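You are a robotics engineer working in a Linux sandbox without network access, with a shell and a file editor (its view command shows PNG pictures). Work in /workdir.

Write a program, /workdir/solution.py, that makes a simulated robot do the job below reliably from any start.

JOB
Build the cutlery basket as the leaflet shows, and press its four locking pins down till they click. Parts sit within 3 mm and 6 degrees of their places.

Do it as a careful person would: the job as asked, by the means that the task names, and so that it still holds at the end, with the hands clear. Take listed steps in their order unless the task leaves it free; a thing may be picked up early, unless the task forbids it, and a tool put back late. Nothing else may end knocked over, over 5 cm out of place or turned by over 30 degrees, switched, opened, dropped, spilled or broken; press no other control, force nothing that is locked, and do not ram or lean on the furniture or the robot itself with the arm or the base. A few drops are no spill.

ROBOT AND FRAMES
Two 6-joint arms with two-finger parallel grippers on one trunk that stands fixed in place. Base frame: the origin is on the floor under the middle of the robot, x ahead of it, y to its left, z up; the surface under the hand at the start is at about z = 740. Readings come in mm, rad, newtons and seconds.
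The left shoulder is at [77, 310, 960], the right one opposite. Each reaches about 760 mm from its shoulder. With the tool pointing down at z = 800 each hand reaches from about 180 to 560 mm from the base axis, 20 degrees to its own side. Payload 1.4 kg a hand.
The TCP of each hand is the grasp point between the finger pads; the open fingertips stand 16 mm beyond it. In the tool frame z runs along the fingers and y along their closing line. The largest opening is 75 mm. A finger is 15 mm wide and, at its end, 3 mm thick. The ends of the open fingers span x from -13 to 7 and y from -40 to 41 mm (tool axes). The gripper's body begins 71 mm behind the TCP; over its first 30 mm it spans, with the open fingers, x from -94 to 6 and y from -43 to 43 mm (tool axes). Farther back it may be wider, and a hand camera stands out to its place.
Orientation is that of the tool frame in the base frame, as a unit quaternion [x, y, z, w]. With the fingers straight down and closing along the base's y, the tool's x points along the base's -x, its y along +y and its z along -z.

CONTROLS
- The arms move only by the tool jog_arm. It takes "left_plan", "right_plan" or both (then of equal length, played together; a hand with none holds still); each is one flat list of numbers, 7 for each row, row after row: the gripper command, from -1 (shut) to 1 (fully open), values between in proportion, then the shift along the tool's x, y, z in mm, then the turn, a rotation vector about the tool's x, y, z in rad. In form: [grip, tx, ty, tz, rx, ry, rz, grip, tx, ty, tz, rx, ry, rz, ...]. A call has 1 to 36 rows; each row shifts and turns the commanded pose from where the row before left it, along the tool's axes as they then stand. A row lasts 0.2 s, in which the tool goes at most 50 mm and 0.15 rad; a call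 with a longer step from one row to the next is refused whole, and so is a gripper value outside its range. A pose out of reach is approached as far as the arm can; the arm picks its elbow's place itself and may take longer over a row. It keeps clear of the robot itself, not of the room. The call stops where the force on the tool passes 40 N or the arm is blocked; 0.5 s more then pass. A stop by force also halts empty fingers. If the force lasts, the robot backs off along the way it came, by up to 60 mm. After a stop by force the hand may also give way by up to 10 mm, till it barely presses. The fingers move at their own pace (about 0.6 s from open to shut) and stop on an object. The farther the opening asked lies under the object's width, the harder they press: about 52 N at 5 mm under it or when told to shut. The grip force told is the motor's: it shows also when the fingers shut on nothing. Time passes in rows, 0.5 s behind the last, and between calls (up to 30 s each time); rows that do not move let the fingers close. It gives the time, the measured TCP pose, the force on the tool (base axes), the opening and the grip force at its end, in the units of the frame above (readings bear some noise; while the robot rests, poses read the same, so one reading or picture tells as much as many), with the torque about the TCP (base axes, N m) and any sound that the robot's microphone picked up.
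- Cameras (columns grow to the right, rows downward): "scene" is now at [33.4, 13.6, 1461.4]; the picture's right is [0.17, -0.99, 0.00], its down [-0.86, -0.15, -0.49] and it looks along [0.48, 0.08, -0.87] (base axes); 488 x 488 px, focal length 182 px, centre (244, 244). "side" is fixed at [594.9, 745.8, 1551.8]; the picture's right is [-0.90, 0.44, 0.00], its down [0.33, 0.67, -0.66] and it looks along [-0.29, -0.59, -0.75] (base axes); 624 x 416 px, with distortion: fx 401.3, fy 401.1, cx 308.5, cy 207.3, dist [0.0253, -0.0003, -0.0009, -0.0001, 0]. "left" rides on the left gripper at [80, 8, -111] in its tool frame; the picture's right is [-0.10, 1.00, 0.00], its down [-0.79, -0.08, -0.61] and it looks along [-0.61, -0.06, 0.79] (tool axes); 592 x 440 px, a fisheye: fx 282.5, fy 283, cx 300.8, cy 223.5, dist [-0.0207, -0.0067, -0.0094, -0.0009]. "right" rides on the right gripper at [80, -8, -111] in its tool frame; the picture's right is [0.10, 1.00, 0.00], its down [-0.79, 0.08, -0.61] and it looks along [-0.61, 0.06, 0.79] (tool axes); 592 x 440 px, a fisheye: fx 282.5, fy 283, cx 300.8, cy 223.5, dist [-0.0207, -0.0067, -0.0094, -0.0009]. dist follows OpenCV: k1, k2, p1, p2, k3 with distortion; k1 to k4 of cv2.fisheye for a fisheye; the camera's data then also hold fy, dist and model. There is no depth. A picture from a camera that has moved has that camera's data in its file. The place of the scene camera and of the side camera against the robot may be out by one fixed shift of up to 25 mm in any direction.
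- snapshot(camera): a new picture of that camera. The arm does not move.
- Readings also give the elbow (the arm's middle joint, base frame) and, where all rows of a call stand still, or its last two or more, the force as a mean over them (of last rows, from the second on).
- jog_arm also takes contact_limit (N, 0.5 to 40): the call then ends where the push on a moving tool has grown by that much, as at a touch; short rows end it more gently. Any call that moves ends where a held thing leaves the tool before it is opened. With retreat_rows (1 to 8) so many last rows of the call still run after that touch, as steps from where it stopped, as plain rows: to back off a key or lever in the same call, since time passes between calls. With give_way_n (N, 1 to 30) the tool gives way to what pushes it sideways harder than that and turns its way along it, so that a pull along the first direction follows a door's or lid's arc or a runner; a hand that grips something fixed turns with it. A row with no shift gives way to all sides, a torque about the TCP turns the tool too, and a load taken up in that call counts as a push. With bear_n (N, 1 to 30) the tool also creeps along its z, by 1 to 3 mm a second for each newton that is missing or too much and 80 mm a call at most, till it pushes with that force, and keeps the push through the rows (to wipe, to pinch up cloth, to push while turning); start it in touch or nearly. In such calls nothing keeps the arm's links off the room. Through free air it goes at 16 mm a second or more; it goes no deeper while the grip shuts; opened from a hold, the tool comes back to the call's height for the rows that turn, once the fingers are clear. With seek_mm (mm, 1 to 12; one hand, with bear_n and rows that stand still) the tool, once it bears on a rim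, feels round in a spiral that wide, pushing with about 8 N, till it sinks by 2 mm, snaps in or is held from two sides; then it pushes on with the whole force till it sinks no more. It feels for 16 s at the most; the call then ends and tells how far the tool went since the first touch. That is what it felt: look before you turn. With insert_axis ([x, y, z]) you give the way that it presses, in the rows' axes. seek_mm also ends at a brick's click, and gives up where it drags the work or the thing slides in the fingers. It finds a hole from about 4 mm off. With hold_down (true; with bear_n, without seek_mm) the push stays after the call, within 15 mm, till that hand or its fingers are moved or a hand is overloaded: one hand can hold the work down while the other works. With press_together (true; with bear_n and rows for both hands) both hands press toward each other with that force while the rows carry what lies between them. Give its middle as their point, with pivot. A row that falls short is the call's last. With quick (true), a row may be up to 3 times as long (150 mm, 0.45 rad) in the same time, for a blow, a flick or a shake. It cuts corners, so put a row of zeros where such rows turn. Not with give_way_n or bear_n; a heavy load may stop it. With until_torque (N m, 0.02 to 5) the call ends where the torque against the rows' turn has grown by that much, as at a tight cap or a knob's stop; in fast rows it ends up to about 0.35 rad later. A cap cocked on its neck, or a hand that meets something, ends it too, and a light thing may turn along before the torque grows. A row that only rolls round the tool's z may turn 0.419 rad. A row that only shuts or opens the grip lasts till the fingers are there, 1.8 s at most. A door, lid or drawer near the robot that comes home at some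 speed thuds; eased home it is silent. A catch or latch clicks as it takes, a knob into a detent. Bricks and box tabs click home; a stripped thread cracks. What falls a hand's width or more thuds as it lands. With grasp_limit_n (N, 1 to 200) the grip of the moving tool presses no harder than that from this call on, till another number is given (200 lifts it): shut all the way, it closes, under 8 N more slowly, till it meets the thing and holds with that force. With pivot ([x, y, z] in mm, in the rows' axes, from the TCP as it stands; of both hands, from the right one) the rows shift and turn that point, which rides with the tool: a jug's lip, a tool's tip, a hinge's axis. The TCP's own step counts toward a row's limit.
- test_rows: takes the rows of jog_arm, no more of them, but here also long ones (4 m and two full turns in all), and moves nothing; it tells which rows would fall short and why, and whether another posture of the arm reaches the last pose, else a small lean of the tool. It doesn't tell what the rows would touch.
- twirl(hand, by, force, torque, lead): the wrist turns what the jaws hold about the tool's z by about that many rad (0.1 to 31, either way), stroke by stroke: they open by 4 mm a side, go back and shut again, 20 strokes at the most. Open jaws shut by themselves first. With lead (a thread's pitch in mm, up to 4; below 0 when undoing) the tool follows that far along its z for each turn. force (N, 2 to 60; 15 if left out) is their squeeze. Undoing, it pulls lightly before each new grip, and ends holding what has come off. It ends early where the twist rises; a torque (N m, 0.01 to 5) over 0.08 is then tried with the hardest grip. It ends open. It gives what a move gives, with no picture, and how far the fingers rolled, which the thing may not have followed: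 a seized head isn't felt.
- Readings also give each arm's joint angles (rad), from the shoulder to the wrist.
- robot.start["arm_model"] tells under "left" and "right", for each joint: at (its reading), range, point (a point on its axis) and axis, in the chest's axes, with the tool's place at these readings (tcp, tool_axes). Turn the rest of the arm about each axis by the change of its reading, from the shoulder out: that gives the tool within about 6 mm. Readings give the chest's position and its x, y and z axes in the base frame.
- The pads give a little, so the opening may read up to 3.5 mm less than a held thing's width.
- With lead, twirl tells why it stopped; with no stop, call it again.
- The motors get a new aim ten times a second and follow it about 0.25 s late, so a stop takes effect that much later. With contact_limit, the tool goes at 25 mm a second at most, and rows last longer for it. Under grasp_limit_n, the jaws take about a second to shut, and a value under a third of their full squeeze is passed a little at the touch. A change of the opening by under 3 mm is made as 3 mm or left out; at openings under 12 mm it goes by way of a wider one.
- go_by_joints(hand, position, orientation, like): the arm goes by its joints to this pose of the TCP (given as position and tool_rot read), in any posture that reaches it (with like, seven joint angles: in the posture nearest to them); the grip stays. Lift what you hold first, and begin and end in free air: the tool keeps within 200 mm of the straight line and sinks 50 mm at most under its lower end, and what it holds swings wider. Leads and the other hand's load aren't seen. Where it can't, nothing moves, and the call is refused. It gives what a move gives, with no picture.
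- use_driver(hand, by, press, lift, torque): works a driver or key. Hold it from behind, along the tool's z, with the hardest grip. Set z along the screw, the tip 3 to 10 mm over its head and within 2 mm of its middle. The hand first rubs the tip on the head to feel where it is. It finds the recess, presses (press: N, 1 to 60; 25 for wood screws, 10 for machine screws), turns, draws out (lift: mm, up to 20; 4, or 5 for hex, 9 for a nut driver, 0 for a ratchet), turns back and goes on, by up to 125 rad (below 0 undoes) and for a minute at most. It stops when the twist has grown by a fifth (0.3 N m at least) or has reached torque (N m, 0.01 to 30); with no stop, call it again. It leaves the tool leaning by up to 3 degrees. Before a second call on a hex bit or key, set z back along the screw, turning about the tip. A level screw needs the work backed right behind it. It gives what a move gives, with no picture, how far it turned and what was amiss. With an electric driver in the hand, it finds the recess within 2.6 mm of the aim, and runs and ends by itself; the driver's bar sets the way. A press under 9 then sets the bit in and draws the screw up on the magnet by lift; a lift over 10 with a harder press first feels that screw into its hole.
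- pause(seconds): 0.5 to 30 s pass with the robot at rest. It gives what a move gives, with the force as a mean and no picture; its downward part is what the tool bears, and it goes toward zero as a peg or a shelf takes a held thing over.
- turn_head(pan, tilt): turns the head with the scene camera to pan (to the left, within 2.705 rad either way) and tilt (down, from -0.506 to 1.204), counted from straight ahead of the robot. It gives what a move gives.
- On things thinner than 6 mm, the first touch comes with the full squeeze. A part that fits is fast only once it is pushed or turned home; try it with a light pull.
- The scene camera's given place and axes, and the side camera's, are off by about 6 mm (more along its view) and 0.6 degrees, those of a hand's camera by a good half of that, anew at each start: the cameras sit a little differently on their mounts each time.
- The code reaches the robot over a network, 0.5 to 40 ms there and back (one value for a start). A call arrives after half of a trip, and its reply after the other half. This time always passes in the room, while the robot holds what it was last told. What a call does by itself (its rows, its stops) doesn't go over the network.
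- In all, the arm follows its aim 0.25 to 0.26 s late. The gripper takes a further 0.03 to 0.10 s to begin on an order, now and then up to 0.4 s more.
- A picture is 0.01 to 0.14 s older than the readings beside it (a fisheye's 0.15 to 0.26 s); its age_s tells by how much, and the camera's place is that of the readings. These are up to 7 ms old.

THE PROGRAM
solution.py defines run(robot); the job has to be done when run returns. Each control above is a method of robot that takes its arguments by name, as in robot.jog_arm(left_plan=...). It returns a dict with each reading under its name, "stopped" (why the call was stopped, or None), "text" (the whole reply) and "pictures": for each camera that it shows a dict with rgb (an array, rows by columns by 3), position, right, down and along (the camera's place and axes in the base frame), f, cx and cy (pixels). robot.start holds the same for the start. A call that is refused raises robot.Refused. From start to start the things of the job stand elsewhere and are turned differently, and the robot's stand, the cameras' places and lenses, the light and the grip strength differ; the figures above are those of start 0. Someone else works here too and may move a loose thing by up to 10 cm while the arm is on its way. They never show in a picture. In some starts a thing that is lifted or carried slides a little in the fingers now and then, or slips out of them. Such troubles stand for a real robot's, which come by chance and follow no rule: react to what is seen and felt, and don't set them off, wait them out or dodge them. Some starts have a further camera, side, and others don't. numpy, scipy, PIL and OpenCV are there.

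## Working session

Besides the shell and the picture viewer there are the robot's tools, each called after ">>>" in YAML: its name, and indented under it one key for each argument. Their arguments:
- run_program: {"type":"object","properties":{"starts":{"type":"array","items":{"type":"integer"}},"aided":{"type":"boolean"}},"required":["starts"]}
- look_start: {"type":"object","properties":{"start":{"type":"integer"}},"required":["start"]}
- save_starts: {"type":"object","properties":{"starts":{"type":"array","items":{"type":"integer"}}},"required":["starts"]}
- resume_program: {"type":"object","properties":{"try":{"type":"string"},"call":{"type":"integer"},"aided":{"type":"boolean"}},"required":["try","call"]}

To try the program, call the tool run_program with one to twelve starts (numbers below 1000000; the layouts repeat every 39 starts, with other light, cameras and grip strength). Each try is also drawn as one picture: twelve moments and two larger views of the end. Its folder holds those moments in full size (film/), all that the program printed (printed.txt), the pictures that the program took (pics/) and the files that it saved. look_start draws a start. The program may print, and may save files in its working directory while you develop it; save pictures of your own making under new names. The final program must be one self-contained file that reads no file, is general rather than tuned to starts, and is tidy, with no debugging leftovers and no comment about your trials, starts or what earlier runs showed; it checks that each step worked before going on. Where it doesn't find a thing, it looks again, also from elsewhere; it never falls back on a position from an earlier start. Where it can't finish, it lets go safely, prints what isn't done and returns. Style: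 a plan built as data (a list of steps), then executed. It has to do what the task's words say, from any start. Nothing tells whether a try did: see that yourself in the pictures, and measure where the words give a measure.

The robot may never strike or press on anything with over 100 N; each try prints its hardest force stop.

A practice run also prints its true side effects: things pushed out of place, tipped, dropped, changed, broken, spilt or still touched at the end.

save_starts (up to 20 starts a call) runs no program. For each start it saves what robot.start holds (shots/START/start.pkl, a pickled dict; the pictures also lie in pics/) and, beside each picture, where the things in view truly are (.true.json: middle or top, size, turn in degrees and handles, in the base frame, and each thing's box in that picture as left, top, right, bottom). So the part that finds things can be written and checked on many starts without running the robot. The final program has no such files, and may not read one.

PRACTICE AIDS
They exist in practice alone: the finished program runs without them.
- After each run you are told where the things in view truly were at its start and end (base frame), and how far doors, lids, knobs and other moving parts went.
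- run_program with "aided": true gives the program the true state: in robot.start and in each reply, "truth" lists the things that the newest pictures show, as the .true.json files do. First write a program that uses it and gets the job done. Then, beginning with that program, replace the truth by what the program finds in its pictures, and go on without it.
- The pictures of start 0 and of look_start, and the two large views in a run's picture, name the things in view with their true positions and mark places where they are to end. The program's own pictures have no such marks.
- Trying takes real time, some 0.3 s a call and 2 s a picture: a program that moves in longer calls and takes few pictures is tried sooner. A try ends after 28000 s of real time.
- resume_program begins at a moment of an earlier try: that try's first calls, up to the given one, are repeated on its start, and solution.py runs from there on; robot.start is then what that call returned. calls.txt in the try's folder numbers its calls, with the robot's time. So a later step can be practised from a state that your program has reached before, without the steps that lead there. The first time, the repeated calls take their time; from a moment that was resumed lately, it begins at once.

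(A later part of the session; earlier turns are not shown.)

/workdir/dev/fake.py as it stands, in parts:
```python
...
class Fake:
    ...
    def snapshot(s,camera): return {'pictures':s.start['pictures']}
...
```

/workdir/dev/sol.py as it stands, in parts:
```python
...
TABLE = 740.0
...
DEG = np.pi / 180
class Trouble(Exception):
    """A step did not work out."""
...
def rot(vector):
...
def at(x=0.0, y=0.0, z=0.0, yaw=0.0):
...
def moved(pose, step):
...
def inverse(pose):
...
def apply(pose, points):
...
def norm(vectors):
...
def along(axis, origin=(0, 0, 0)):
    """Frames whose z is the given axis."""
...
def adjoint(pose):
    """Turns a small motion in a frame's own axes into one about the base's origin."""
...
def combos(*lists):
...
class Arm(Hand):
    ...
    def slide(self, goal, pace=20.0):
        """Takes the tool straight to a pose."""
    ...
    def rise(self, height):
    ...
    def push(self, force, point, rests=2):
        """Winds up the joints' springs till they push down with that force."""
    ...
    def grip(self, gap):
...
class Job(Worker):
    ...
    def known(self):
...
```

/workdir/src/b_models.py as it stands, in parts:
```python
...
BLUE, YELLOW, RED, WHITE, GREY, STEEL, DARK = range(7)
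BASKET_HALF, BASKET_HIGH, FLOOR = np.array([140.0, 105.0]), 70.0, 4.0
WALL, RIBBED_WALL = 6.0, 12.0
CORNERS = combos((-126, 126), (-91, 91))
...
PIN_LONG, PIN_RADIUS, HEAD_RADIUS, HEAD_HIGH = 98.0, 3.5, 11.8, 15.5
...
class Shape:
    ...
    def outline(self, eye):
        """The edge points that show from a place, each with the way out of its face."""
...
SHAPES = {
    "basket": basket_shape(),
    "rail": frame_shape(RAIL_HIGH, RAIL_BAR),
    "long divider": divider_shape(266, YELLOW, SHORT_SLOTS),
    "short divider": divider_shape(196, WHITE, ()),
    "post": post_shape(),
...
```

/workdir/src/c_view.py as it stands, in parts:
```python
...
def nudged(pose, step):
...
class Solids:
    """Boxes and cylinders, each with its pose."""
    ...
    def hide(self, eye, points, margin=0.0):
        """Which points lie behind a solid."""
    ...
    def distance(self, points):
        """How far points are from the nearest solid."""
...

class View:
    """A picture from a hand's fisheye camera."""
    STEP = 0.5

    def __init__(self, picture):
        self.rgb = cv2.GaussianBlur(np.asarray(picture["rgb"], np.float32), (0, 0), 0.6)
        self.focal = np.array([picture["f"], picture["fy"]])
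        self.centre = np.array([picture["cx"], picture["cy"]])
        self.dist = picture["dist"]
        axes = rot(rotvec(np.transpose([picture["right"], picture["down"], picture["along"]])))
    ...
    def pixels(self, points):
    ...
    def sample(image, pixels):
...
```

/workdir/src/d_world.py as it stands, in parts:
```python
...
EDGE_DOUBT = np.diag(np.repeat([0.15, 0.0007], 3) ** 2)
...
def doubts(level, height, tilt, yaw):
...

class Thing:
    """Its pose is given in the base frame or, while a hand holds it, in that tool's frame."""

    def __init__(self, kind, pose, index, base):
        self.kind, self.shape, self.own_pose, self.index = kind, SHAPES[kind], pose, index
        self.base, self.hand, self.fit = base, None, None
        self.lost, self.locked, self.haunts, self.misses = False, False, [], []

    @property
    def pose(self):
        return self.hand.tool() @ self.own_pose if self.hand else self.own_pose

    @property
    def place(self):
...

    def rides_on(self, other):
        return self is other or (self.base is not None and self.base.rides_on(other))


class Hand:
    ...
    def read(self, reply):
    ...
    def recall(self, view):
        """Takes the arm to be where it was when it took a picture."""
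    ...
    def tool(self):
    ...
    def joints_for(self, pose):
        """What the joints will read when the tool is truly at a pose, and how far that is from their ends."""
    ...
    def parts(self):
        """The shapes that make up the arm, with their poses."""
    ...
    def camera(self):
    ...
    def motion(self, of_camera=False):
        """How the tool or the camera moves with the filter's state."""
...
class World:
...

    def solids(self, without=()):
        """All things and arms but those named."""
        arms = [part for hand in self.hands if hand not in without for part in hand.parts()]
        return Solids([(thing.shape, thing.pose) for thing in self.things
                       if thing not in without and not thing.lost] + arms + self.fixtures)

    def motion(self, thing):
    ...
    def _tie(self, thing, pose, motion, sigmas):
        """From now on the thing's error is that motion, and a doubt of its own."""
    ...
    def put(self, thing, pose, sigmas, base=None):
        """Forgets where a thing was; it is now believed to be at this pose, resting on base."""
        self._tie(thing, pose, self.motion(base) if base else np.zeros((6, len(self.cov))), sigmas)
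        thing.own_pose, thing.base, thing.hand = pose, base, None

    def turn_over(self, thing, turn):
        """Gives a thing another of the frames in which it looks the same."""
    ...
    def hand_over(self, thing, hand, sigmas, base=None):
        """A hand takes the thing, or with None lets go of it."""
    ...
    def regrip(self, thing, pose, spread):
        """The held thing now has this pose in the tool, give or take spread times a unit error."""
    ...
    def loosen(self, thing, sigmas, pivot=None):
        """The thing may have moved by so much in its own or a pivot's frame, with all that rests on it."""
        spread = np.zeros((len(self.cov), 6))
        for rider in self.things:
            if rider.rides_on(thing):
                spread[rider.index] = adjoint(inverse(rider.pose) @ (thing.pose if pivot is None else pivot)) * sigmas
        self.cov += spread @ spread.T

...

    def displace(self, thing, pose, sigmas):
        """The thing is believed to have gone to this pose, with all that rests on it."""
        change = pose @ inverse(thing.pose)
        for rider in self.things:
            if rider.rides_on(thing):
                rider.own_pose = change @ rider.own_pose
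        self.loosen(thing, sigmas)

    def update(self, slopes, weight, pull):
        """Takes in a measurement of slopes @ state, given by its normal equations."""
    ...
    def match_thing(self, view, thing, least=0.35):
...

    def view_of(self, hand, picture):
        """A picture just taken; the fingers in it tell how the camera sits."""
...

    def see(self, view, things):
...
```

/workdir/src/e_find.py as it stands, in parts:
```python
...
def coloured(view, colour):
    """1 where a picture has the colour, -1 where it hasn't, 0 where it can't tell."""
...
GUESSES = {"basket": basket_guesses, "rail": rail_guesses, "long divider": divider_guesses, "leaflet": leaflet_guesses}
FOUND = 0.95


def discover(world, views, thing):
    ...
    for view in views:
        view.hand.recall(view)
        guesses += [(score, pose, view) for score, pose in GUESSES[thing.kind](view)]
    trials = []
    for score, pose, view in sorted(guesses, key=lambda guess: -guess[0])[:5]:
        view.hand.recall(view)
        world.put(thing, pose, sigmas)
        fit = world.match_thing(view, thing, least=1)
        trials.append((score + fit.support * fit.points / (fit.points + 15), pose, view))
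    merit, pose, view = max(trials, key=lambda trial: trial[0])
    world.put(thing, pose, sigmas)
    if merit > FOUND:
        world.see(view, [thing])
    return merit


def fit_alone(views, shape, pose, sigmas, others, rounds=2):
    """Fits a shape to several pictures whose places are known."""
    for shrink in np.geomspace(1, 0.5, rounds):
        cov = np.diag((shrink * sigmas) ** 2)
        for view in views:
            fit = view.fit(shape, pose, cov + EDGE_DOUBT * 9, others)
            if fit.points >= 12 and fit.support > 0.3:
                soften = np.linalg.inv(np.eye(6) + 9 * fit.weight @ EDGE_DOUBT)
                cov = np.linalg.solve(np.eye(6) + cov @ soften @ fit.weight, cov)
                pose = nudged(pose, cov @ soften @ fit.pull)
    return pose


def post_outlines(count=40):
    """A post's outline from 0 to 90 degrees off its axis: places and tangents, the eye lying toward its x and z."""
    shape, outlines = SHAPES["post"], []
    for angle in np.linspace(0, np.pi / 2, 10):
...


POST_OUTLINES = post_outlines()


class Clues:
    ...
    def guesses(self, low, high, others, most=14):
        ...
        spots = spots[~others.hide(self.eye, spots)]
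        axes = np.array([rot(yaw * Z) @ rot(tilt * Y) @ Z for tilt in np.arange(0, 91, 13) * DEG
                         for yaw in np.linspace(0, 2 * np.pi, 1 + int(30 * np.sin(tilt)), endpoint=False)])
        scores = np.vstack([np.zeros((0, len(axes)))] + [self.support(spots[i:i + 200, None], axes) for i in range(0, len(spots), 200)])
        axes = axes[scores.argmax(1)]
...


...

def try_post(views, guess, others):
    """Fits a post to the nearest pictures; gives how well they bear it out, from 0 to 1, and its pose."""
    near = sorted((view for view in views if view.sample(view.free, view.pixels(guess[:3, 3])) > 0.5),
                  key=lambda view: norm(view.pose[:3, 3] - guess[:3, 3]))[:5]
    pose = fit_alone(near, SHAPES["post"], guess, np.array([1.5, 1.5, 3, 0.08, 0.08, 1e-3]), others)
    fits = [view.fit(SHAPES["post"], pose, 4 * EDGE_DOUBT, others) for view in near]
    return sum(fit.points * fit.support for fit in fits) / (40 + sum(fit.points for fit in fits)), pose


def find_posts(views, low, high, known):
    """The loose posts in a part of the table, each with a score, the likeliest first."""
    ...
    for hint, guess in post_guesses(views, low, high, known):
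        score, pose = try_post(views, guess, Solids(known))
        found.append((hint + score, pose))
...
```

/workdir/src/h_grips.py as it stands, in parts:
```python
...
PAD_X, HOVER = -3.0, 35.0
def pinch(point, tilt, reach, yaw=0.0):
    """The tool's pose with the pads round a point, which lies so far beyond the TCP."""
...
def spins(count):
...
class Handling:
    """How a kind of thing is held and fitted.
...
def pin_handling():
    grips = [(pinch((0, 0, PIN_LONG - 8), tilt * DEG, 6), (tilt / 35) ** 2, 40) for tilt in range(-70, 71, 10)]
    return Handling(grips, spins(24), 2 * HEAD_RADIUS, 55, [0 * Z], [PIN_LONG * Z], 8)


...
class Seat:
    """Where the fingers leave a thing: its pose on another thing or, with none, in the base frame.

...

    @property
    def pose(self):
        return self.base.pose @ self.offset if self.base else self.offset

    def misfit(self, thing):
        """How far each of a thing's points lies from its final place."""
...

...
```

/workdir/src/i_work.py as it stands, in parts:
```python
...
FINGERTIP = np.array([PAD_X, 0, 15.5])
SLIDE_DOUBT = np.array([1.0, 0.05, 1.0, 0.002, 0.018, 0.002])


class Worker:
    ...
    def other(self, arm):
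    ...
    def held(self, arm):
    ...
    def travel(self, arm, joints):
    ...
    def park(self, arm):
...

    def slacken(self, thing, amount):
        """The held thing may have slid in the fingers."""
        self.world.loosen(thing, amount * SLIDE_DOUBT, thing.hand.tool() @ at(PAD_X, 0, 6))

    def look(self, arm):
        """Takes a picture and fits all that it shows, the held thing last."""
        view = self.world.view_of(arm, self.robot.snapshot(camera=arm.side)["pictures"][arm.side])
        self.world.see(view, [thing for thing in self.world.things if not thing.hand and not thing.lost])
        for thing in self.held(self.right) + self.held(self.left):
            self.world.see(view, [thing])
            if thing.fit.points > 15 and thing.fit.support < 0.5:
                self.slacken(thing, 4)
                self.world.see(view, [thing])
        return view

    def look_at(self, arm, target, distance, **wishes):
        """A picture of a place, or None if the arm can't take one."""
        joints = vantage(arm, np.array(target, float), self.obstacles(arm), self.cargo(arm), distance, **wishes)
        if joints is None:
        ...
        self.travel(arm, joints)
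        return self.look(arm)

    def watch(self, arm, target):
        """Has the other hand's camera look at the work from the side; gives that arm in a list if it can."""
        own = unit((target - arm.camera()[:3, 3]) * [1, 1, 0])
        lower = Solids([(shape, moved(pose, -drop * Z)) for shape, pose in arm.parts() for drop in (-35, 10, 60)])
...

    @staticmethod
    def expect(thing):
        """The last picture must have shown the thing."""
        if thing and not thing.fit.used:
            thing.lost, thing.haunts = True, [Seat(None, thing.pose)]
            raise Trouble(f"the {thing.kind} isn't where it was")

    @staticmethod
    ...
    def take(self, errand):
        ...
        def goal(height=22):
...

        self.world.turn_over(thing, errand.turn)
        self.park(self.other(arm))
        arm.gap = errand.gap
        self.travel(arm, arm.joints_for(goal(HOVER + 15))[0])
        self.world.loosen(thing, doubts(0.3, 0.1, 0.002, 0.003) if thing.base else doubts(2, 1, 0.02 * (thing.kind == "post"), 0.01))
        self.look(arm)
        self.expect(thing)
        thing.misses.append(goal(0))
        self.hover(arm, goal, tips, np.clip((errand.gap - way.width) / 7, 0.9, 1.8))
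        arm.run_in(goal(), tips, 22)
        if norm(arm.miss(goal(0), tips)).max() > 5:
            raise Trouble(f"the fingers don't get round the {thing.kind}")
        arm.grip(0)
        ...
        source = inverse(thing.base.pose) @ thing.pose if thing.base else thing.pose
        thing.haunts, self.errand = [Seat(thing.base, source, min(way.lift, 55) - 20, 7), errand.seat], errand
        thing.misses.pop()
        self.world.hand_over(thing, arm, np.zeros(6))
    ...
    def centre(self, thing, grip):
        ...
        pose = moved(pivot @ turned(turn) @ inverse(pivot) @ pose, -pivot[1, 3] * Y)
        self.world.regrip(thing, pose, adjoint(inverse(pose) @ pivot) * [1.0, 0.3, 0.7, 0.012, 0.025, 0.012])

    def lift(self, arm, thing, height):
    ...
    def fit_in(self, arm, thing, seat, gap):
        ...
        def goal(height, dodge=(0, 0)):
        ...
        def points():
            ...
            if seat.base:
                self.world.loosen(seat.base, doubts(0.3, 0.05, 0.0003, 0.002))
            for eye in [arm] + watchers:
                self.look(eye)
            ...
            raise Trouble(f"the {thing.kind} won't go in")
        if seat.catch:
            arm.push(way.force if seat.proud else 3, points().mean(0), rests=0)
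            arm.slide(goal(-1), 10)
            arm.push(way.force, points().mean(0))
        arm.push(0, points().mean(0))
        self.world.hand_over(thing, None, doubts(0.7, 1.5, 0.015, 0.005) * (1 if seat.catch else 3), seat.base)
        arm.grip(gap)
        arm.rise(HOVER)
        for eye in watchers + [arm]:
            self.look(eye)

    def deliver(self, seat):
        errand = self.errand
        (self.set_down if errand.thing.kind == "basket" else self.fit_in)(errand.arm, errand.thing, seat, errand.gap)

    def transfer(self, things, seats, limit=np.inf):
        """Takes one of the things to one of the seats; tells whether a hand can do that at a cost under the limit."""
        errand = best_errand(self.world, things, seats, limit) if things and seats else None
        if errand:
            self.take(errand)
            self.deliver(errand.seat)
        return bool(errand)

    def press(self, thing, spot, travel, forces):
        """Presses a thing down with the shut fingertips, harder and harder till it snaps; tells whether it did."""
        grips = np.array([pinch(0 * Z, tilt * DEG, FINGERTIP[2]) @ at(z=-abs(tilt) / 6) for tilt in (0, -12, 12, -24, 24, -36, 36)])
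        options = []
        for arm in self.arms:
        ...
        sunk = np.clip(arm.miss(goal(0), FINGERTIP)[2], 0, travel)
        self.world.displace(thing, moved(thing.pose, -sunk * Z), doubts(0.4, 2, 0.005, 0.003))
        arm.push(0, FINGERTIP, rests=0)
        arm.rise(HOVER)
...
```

```bash
cd /workdir; python3 - <<'E'
def sub(p,*pairs):
    s=open(p).read()
    for a,b in zip(pairs[::2],pairs[1::2]):
        assert s.count(a)==1,(p,a,s.count(a))
        s=s.replace(a,b)
    open(p,'w').write(s)
open('dev/sub.py','w').write('''def sub(p,*pairs):
    p='/workdir/'+p; s=open(p).read()
    for a,b in zip(pairs[::2],pairs[1::2]):
        assert s.count(a)==1,(p,a,s.count(a))
        s=s.replace(a,b)
    open(p,'w').write(s)
''')
sub('src/b_models.py','WALL, RIBBED_WALL = 6.0, 12.0','WALL, RIBBED_WALL = 6.0, 8.7')
sub('src/c_view.py','''class View:
''','''def merit(fits):
    """How well some fits bear out a guess, from 0 to 1; a few edge points prove little."""
    return sum(fit.points * fit.support for fit in fits) / (20 + sum(fit.points for fit in fits))


class View:
''')
sub('src/d_world.py',
'''    def rides_on(self, other):''','''    @property
    def root(self):
        return self.base.root if self.base else self

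    def rides_on(self, other):''',
'''    def solids(self, without=()):
        """All things and arms but those named."""
        arms = [part for hand in self.hands if hand not in without for part in hand.parts()]
        return Solids([(thing.shape, thing.pose) for thing in self.things
                       if thing not in without and not thing.lost] + arms + self.fixtures)
''','''    def family(self, thing):
        """A thing and all that rests on it."""
        return [rider for rider in self.things if rider.rides_on(thing)]

    def placed(self, without=()):
        """The shapes and poses of all things and arms but those named, and those that are lost."""
        arms = [part for hand in self.hands if hand not in without for part in hand.parts()]
        return [(thing.shape, thing.pose) for thing in self.things if thing not in without and not thing.lost] + arms + self.fixtures

    def solids(self, without=()):
        return Solids(self.placed(without))
''',
'''        self._tie(thing, pose, self.motion(base) if base else np.zeros((6, len(self.cov))), sigmas)
        thing.own_pose, thing.base, thing.hand = pose, base, None
''','''        change = pose @ inverse(thing.pose)
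        self._tie(thing, pose, self.motion(base) if base else np.zeros((6, len(self.cov))), sigmas)
        thing.own_pose, thing.base, thing.hand = pose, base, None
        for rider in self.things:
            if rider.base is thing:
                self.put(rider, change @ rider.pose, SEAT_DOUBT, thing)
''',
'''class Thing:
''','''SEAT_DOUBT = doubts(0.5, 0.7, 0.012, 0.003)


class Thing:
''',
'''        for rider in self.things:
            if rider.rides_on(thing):
                spread[rider.index] = adjoint(inverse(rider.pose) @ (thing.pose if pivot is None else pivot)) * sigmas
''','''        for rider in self.family(thing):
            spread[rider.index] = adjoint(inverse(rider.pose) @ (thing.pose if pivot is None else pivot)) * sigmas
''',
'''    def displace(self, thing, pose, sigmas):
        """The thing is believed to have gone to this pose, with all that rests on it."""
        change = pose @ inverse(thing.pose)
        for rider in self.things:
            if rider.rides_on(thing):
                rider.own_pose = change @ rider.own_pose
        self.loosen(thing, sigmas)

''','',
'''    def view_of(self, hand, picture):''','''    def backing(self, views, things):
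        """How well pictures bear out some things; nothing is learnt from them."""
        fits = []
        for view in views:
            view.hand.recall(view)
            fits += [self.match_thing(view, thing, least=1) for thing in things]
        return merit(fits)

    def reconsider(self, view, root, sigmas, pivot=None):
        """Takes a thing to have moved if a picture shows it far better at a pose within these doubts."""
        view.pose, cov = view.hand.camera(), self.cov.copy()
        thing = max(self.family(root), key=lambda rider: len(
            view.outline(rider.shape, rider.pose, self.solids([rider, view.hand]), view.free)[0]))
        stayed = self.backing([view], [thing])
        if stayed < 0.6:
            self.loosen(root, sigmas, pivot)
            if self.backing([view], [thing]) > max(stayed + 0.1, 0.42):
                return self.see(view, [thing])
        self.cov = cov

    def view_of(self, hand, picture):''')
sub('src/e_find.py',
'''        view.hand.recall(view)
        world.put(thing, pose, sigmas)
        fit = world.match_thing(view, thing, least=1)
        trials.append((score + fit.support * fit.points / (fit.points + 15), pose, view))
    merit, pose, view = max(trials, key=lambda trial: trial[0])
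    world.put(thing, pose, sigmas)
    if merit > FOUND:
        world.see(view, [thing])
    return merit
''','''        world.put(thing, pose, sigmas)
        trials.append((score + world.backing([view], [thing]), pose, view))
    score, pose, view = max(trials, key=lambda trial: trial[0])
    world.put(thing, pose, sigmas)
    world.see(view, [thing])
    return score > 0.93


def sweep(world, views, thing, reach):
    """Tries a thing that has been shifted at places round its last one, and tells whether it is found."""
    last, base, sigmas, trials = thing.pose, thing.base, doubts(12, 0.2, 0.0005, 0.06), []
    for shift in combos(*[np.arange(-reach, reach + 1, 26)] * 2, [0]):
        if norm(shift) < reach + 15:
            world.put(thing, moved(last, shift), sigmas)
            view = min(views, key=lambda view: norm(view.pixels(thing.place) - view.centre))
            view.hand.recall(view)
            fit = world.match_thing(view, thing, least=1)
            trials.append((merit([fit]), nudged(thing.pose, fit.step)))
    scores = []
    for _, pose in sorted(trials, key=lambda trial: -trial[0])[:4]:
        world.put(thing, pose, sigmas / 4)
        scores.append((world.backing(views, world.family(thing)), pose))
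    score, pose = max(scores, key=lambda trial: trial[0])
    world.put(thing, pose if score > 0.45 else last, sigmas / 4, base)
    return score > 0.45
''',
'''FOUND = 0.95
''','',
'''def try_post(views, guess, others):
    """Fits a post to the nearest pictures; gives how well they bear it out, from 0 to 1, and its pose."""
    near = sorted((view for view in views if view.sample(view.free, view.pixels(guess[:3, 3])) > 0.5),
                  key=lambda view: norm(view.pose[:3, 3] - guess[:3, 3]))[:5]
    pose = fit_alone(near, SHAPES["post"], guess, np.array([1.5, 1.5, 3, 0.08, 0.08, 1e-3]), others)
    fits = [view.fit(SHAPES["post"], pose, 4 * EDGE_DOUBT, others) for view in near]
    return sum(fit.points * fit.support for fit in fits) / (40 + sum(fit.points for fit in fits)), pose


''','',
'''try_post(views, guess, Solids(known))''','''try_shape(views, SHAPES["post"], guess, POST_DOUBT, Solids(known))''',
'''def fit_alone(views, shape, pose, sigmas, others, rounds=2):
    """Fits a shape to several pictures whose places are known."""
    for shrink in np.geomspace(1, 0.5, rounds):
''','''def try_shape(views, shape, pose, sigmas, others):
    """Fits a shape to the nearest of some pictures; gives how well they bear it out, and its pose."""
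    views = sorted((view for view in views if view.sample(view.free, view.pixels(pose[:3, 3])) > 0.5),
                   key=lambda view: norm(view.pose[:3, 3] - pose[:3, 3]))[:5]
    for shrink in (1, 0.5):
''',
'''                pose = nudged(pose, cov @ soften @ fit.pull)
    return pose
''','''                pose = nudged(pose, cov @ soften @ fit.pull)
    return 0.92 * merit([view.fit(shape, pose, 4 * EDGE_DOUBT, others) for view in views]), pose
''',
'''POST_OUTLINES = post_outlines()
''','''POST_OUTLINES, POST_DOUBT = post_outlines(), doubts(1.5, 3, 0.08, 0.001)
''')
open('src/e_find.py','a').write('''def find_pin(views, low, high, known):
    """A loose pin, by its red head; gives a score and a pose."""
    others, shape, head = Solids(known), SHAPES["pin"], PIN_LONG - HEAD_HIGH / 2
    spots = combos(np.arange(low[0], high[0], 4), np.arange(low[1], high[1], 4), np.arange(TABLE + 12, TABLE + 150, 5))
    votes = np.array([view.sample(cv2.blur(coloured(view, RED), (7, 7)), view.pixels(spots)) for view in views])
    spots, votes = spots[votes.max(0) > 0.3], votes[:, votes.max(0) > 0.3]
    scores = (votes * [~others.hide(view.pose[:3, 3], spots, 2) for view in views]).sum(0) * (others.distance(spots) > 6)
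    trials = [(0, np.eye(4))]
    for _ in range(2):
        if scores.max(initial=0) > 0.8:
            near = norm(spots - spots[scores.argmax()]) < 25
            spot, scores = spots[near & (scores > 0.85 * scores.max())].mean(0), scores * ~near
            poses = along(directions(np.arange(5, 120, 13) * DEG, 28), spot) @ at(z=-head)
            shafts = apply(poses, np.outer(np.linspace(2, 70, 8), Z))
            for pose in poses[(np.minimum(others.distance(shafts), shafts[..., 2] - TABLE) > -6).all(1)]:
                fits = [view.fit(shape, pose, np.diag(doubts(4, 2, 0.06, 0.001) ** 2), others) for view in views[:3]]
                trials.append((merit(fits), pose))
    trials = sorted(trials, key=lambda trial: -trial[0])[:10]
    return max((try_shape(views, shape, pose, doubts(5, 3, 0.08, 0.001), others) for _, pose in trials), key=lambda trial: trial[0])


''')
sub('src/e_find.py','''        axes = np.array([rot(yaw * Z) @ rot(tilt * Y) @ Z for tilt in np.arange(0, 91, 13) * DEG
                         for yaw in np.linspace(0, 2 * np.pi, 1 + int(30 * np.sin(tilt)), endpoint=False)])
''','''        axes = directions(np.arange(0, 91, 13) * DEG, 30)
''','''def post_outlines(''','''def directions(tilts, most):
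    """Unit vectors spread evenly at some angles off the vertical."""
    return np.array([rot(yaw * Z) @ rot(tilt * Y) @ Z for tilt in tilts
                     for yaw in np.linspace(0, 2 * np.pi, 1 + int(most * np.sin(tilt)), endpoint=False)])


def post_outlines(''')
sub('src/h_grips.py','''    grips = [(pinch((0, 0, PIN_LONG - 8), tilt * DEG, 6), (tilt / 35) ** 2, 40) for tilt in range(-70, 71, 10)]
''','''    grips = [(pinch((0, 0, PIN_LONG - 8), tilt * DEG, reach), (tilt / 35) ** 2 + (reach / 6) ** 2 + 12 / (gap - 24) - 1.7, gap)
             for tilt in range(-90, 91, 10) for reach in (6, 11) for gap in (30, 40)]
''')
sub('src/i_work.py',
'''    def slacken(self, thing, amount):
        """The held thing may have slid in the fingers."""
        self.world.loosen(thing, amount * SLIDE_DOUBT, thing.hand.tool() @ at(PAD_X, 0, 6))

    def look(self, arm):
        """Takes a picture and fits all that it shows, the held thing last."""
        view = self.world.view_of(arm, self.robot.snapshot(camera=arm.side)["pictures"][arm.side])
        self.world.see(view, [thing for thing in self.world.things if not thing.hand and not thing.lost])
        for thing in self.held(self.right) + self.held(self.left):
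            self.world.see(view, [thing])
            if thing.fit.points > 15 and thing.fit.support < 0.5:
                self.slacken(thing, 4)
                self.world.see(view, [thing])
        return view
''','''    def slacken(self, thing, amount):
        """The held thing may have slid in the fingers."""
        self.world.loosen(thing, amount * SLIDE_DOUBT, thing.hand.tool() @ PADS)

    def look(self, arm):
        """Takes a picture and fits all that it shows, the held things last."""
        world = self.world
        view = world.view_of(arm, self.robot.snapshot(camera=arm.side)["pictures"][arm.side])
        things = [thing for thing in world.things if not thing.hand and not thing.root.lost and not thing.lost]
        for thing in things:
            if not thing.base and thing.kind in STRAY_DOUBTS:
                world.reconsider(view, thing, STRAY_DOUBTS[thing.kind])
        world.see(view, things)
        for thing in self.held(self.right) + self.held(self.left):
            world.reconsider(view, thing, 8 * SLIDE_DOUBT, thing.hand.tool() @ PADS)
            world.see(view, [thing])
        return view
''',
'''SLIDE_DOUBT = np.array([1.0, 0.05, 1.0, 0.002, 0.018, 0.002])
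''','''PADS = at(PAD_X, 0, 6)
SLIDE_DOUBT = np.array([1.0, 0.05, 1.0, 0.002, 0.018, 0.002])
STRAY_DOUBTS = {**dict.fromkeys(("basket", "rail tray", "divider tray"), doubts(8, 0.1, 0.0003, 0.04)),
                **dict.fromkeys(("post", "pin"), doubts(4, 4, 0.18, 0.001))}
''',
'''    @staticmethod
    def expect(thing):
        """The last picture must have shown the thing."""
        if thing and not thing.fit.used:
            thing.lost, thing.haunts = True, [Seat(None, thing.pose)]
            raise Trouble(f"the {thing.kind} isn't where it was")
''','''    def expect(self, thing):
        """The last picture must have shown the thing, or what rests on it."""
        fits = [rider.fit for rider in self.world.family(thing) if not rider.lost]
        if sum(fit.points * (fit.support - 0.38) for fit in fits) < -2:
            thing.lost = True
            raise Trouble(f"the {thing.kind} isn't where it was")
''',
'''        self.world.turn_over(thing, errand.turn)
        self.park(self.other(arm))
        arm.gap = errand.gap
        self.travel(arm, arm.joints_for(goal(HOVER + 15))[0])
        self.world.loosen(thing, doubts(0.3, 0.1, 0.002, 0.003) if thing.base else doubts(2, 1, 0.02 * (thing.kind == "post"), 0.01))
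        self.look(arm)
        self.expect(thing)
''','''        self.world.turn_over(thing, errand.turn)
        self.park(self.other(arm))
        arm.gap = errand.gap
        self.travel(arm, arm.joints_for(goal(HOVER + 15))[0])
        self.world.loosen(thing, doubts(0.5, 0.2, 0.003 if way.flat else 0.025, 0.003) * (1 if thing.base else 2))
        self.look(arm)
        self.expect(thing)
''',
'''.max() > 5:
            raise Trouble(f"the fingers don't''','''.max() > 6.5:
            raise Trouble(f"the fingers don't''',
'''        thing.haunts, self.errand = [Seat(thing.base, source, min(way.lift, 55) - 20, 7), errand.seat], errand
''','''        thing.haunts, self.errand = [Seat(thing.base, source, min(way.lift, 55) - 20, 7 * bool(thing.base)), errand.seat], errand
''',
'''        self.world.regrip(thing, pose, adjoint(inverse(pose) @ pivot) * [1.0, 0.3, 0.7, 0.012, 0.025, 0.012])
''','''        spread = adjoint(inverse(pose) @ pivot) * [1.0, 0.3, 0.7, 0.012, 0.025, 0.012]
        self.world.regrip(thing, pose, spread * (4 if thing.kind == "basket" else 1))
''',
'''        self.look(arm)
        self.expect(seat.base)
        return turn
''','''        self.look(arm)
        if seat.base:
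            self.expect(seat.base)
        return turn
''',
'''                self.world.loosen(seat.base, doubts(0.3, 0.05, 0.0003, 0.002))
''','''                self.world.loosen(seat.base, doubts(0.6, 0.05, 0.0003, 0.003))
''',
'''        if seat.catch:
            arm.push(way.force if seat.proud else 3, points().mean(0), rests=0)
            arm.slide(goal(-1), 10)
            arm.push(way.force, points().mean(0))
        arm.push(0, points().mean(0))
        self.world.hand_over(thing, None, doubts(0.7, 1.5, 0.015, 0.005) * (1 if seat.catch else 3), seat.base)
        arm.grip(gap)
        arm.rise(HOVER)
        for eye in watchers + [arm]:
            self.look(eye)
''','''        if seat.catch:
            arm.push(0 if seat.proud else 3, points().mean(0), rests=0)
            arm.slide(goal(-1), 10)
            arm.push(way.force, points().mean(0))
        arm.push(0, points().mean(0))
        self.let_go(arm, thing, seat, turn, gap)
        for eye in watchers + [arm]:
            self.look(eye)
        self.expect(thing)

    def let_go(self, arm, thing, seat, turn, gap):
        """A seat that has caught a thing tells its place better than the hand does."""
        if seat.catch:
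            height = seat.misfit(thing)[:, 2].mean() - seat.proud
            self.world.put(thing, moved(seat.pose @ turn, np.clip(height, -seat.proud / 2, seat.depth) * Z), doubts(0.4, 2.5, 0.012, 0.003), seat.base)
            self.world.loosen(seat.base, doubts(1.5, 0.05, 0.0003, 0.006))
        else:
            self.world.hand_over(thing, None, doubts(3, 3, 0.1, 0.001))
        arm.grip(gap)
        arm.rise(HOVER)

    def look_across(self, arm, thing):
        """A look from the side tells how a loose post or pin leans."""
        self.world.loosen(thing, doubts(1, 1, 0.06, 0.001))
        if self.look_at(arm, thing.place, 210, steepness=50 * DEG, wish=lambda sights: 6 * (sights[:, :2] @ thing.pose[:2, 2]) ** 2):
            self.expect(thing)
''',
'''        self.world.displace(thing, moved(thing.pose, -sunk * Z), doubts(0.4, 2, 0.005, 0.003))
''','''        thing.own_pose = moved(thing.pose, -sunk * Z)
        self.world.loosen(thing, doubts(0.3, 2, 0.005, 0.003))
        self.world.loosen(thing.root, doubts(1, 0.05, 0.0003, 0.004))
''')
sub('src/h_grips.py','''    return Handling(grips, spins(24), 2 * HEAD_RADIUS, 55, [0 * Z], [PIN_LONG * Z], 8)''','''    return Handling(grips, spins(24), 2 * HEAD_RADIUS, 55, [0 * Z], [PIN_LONG * Z], 2)''')
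E
```

```text
(no output)
```

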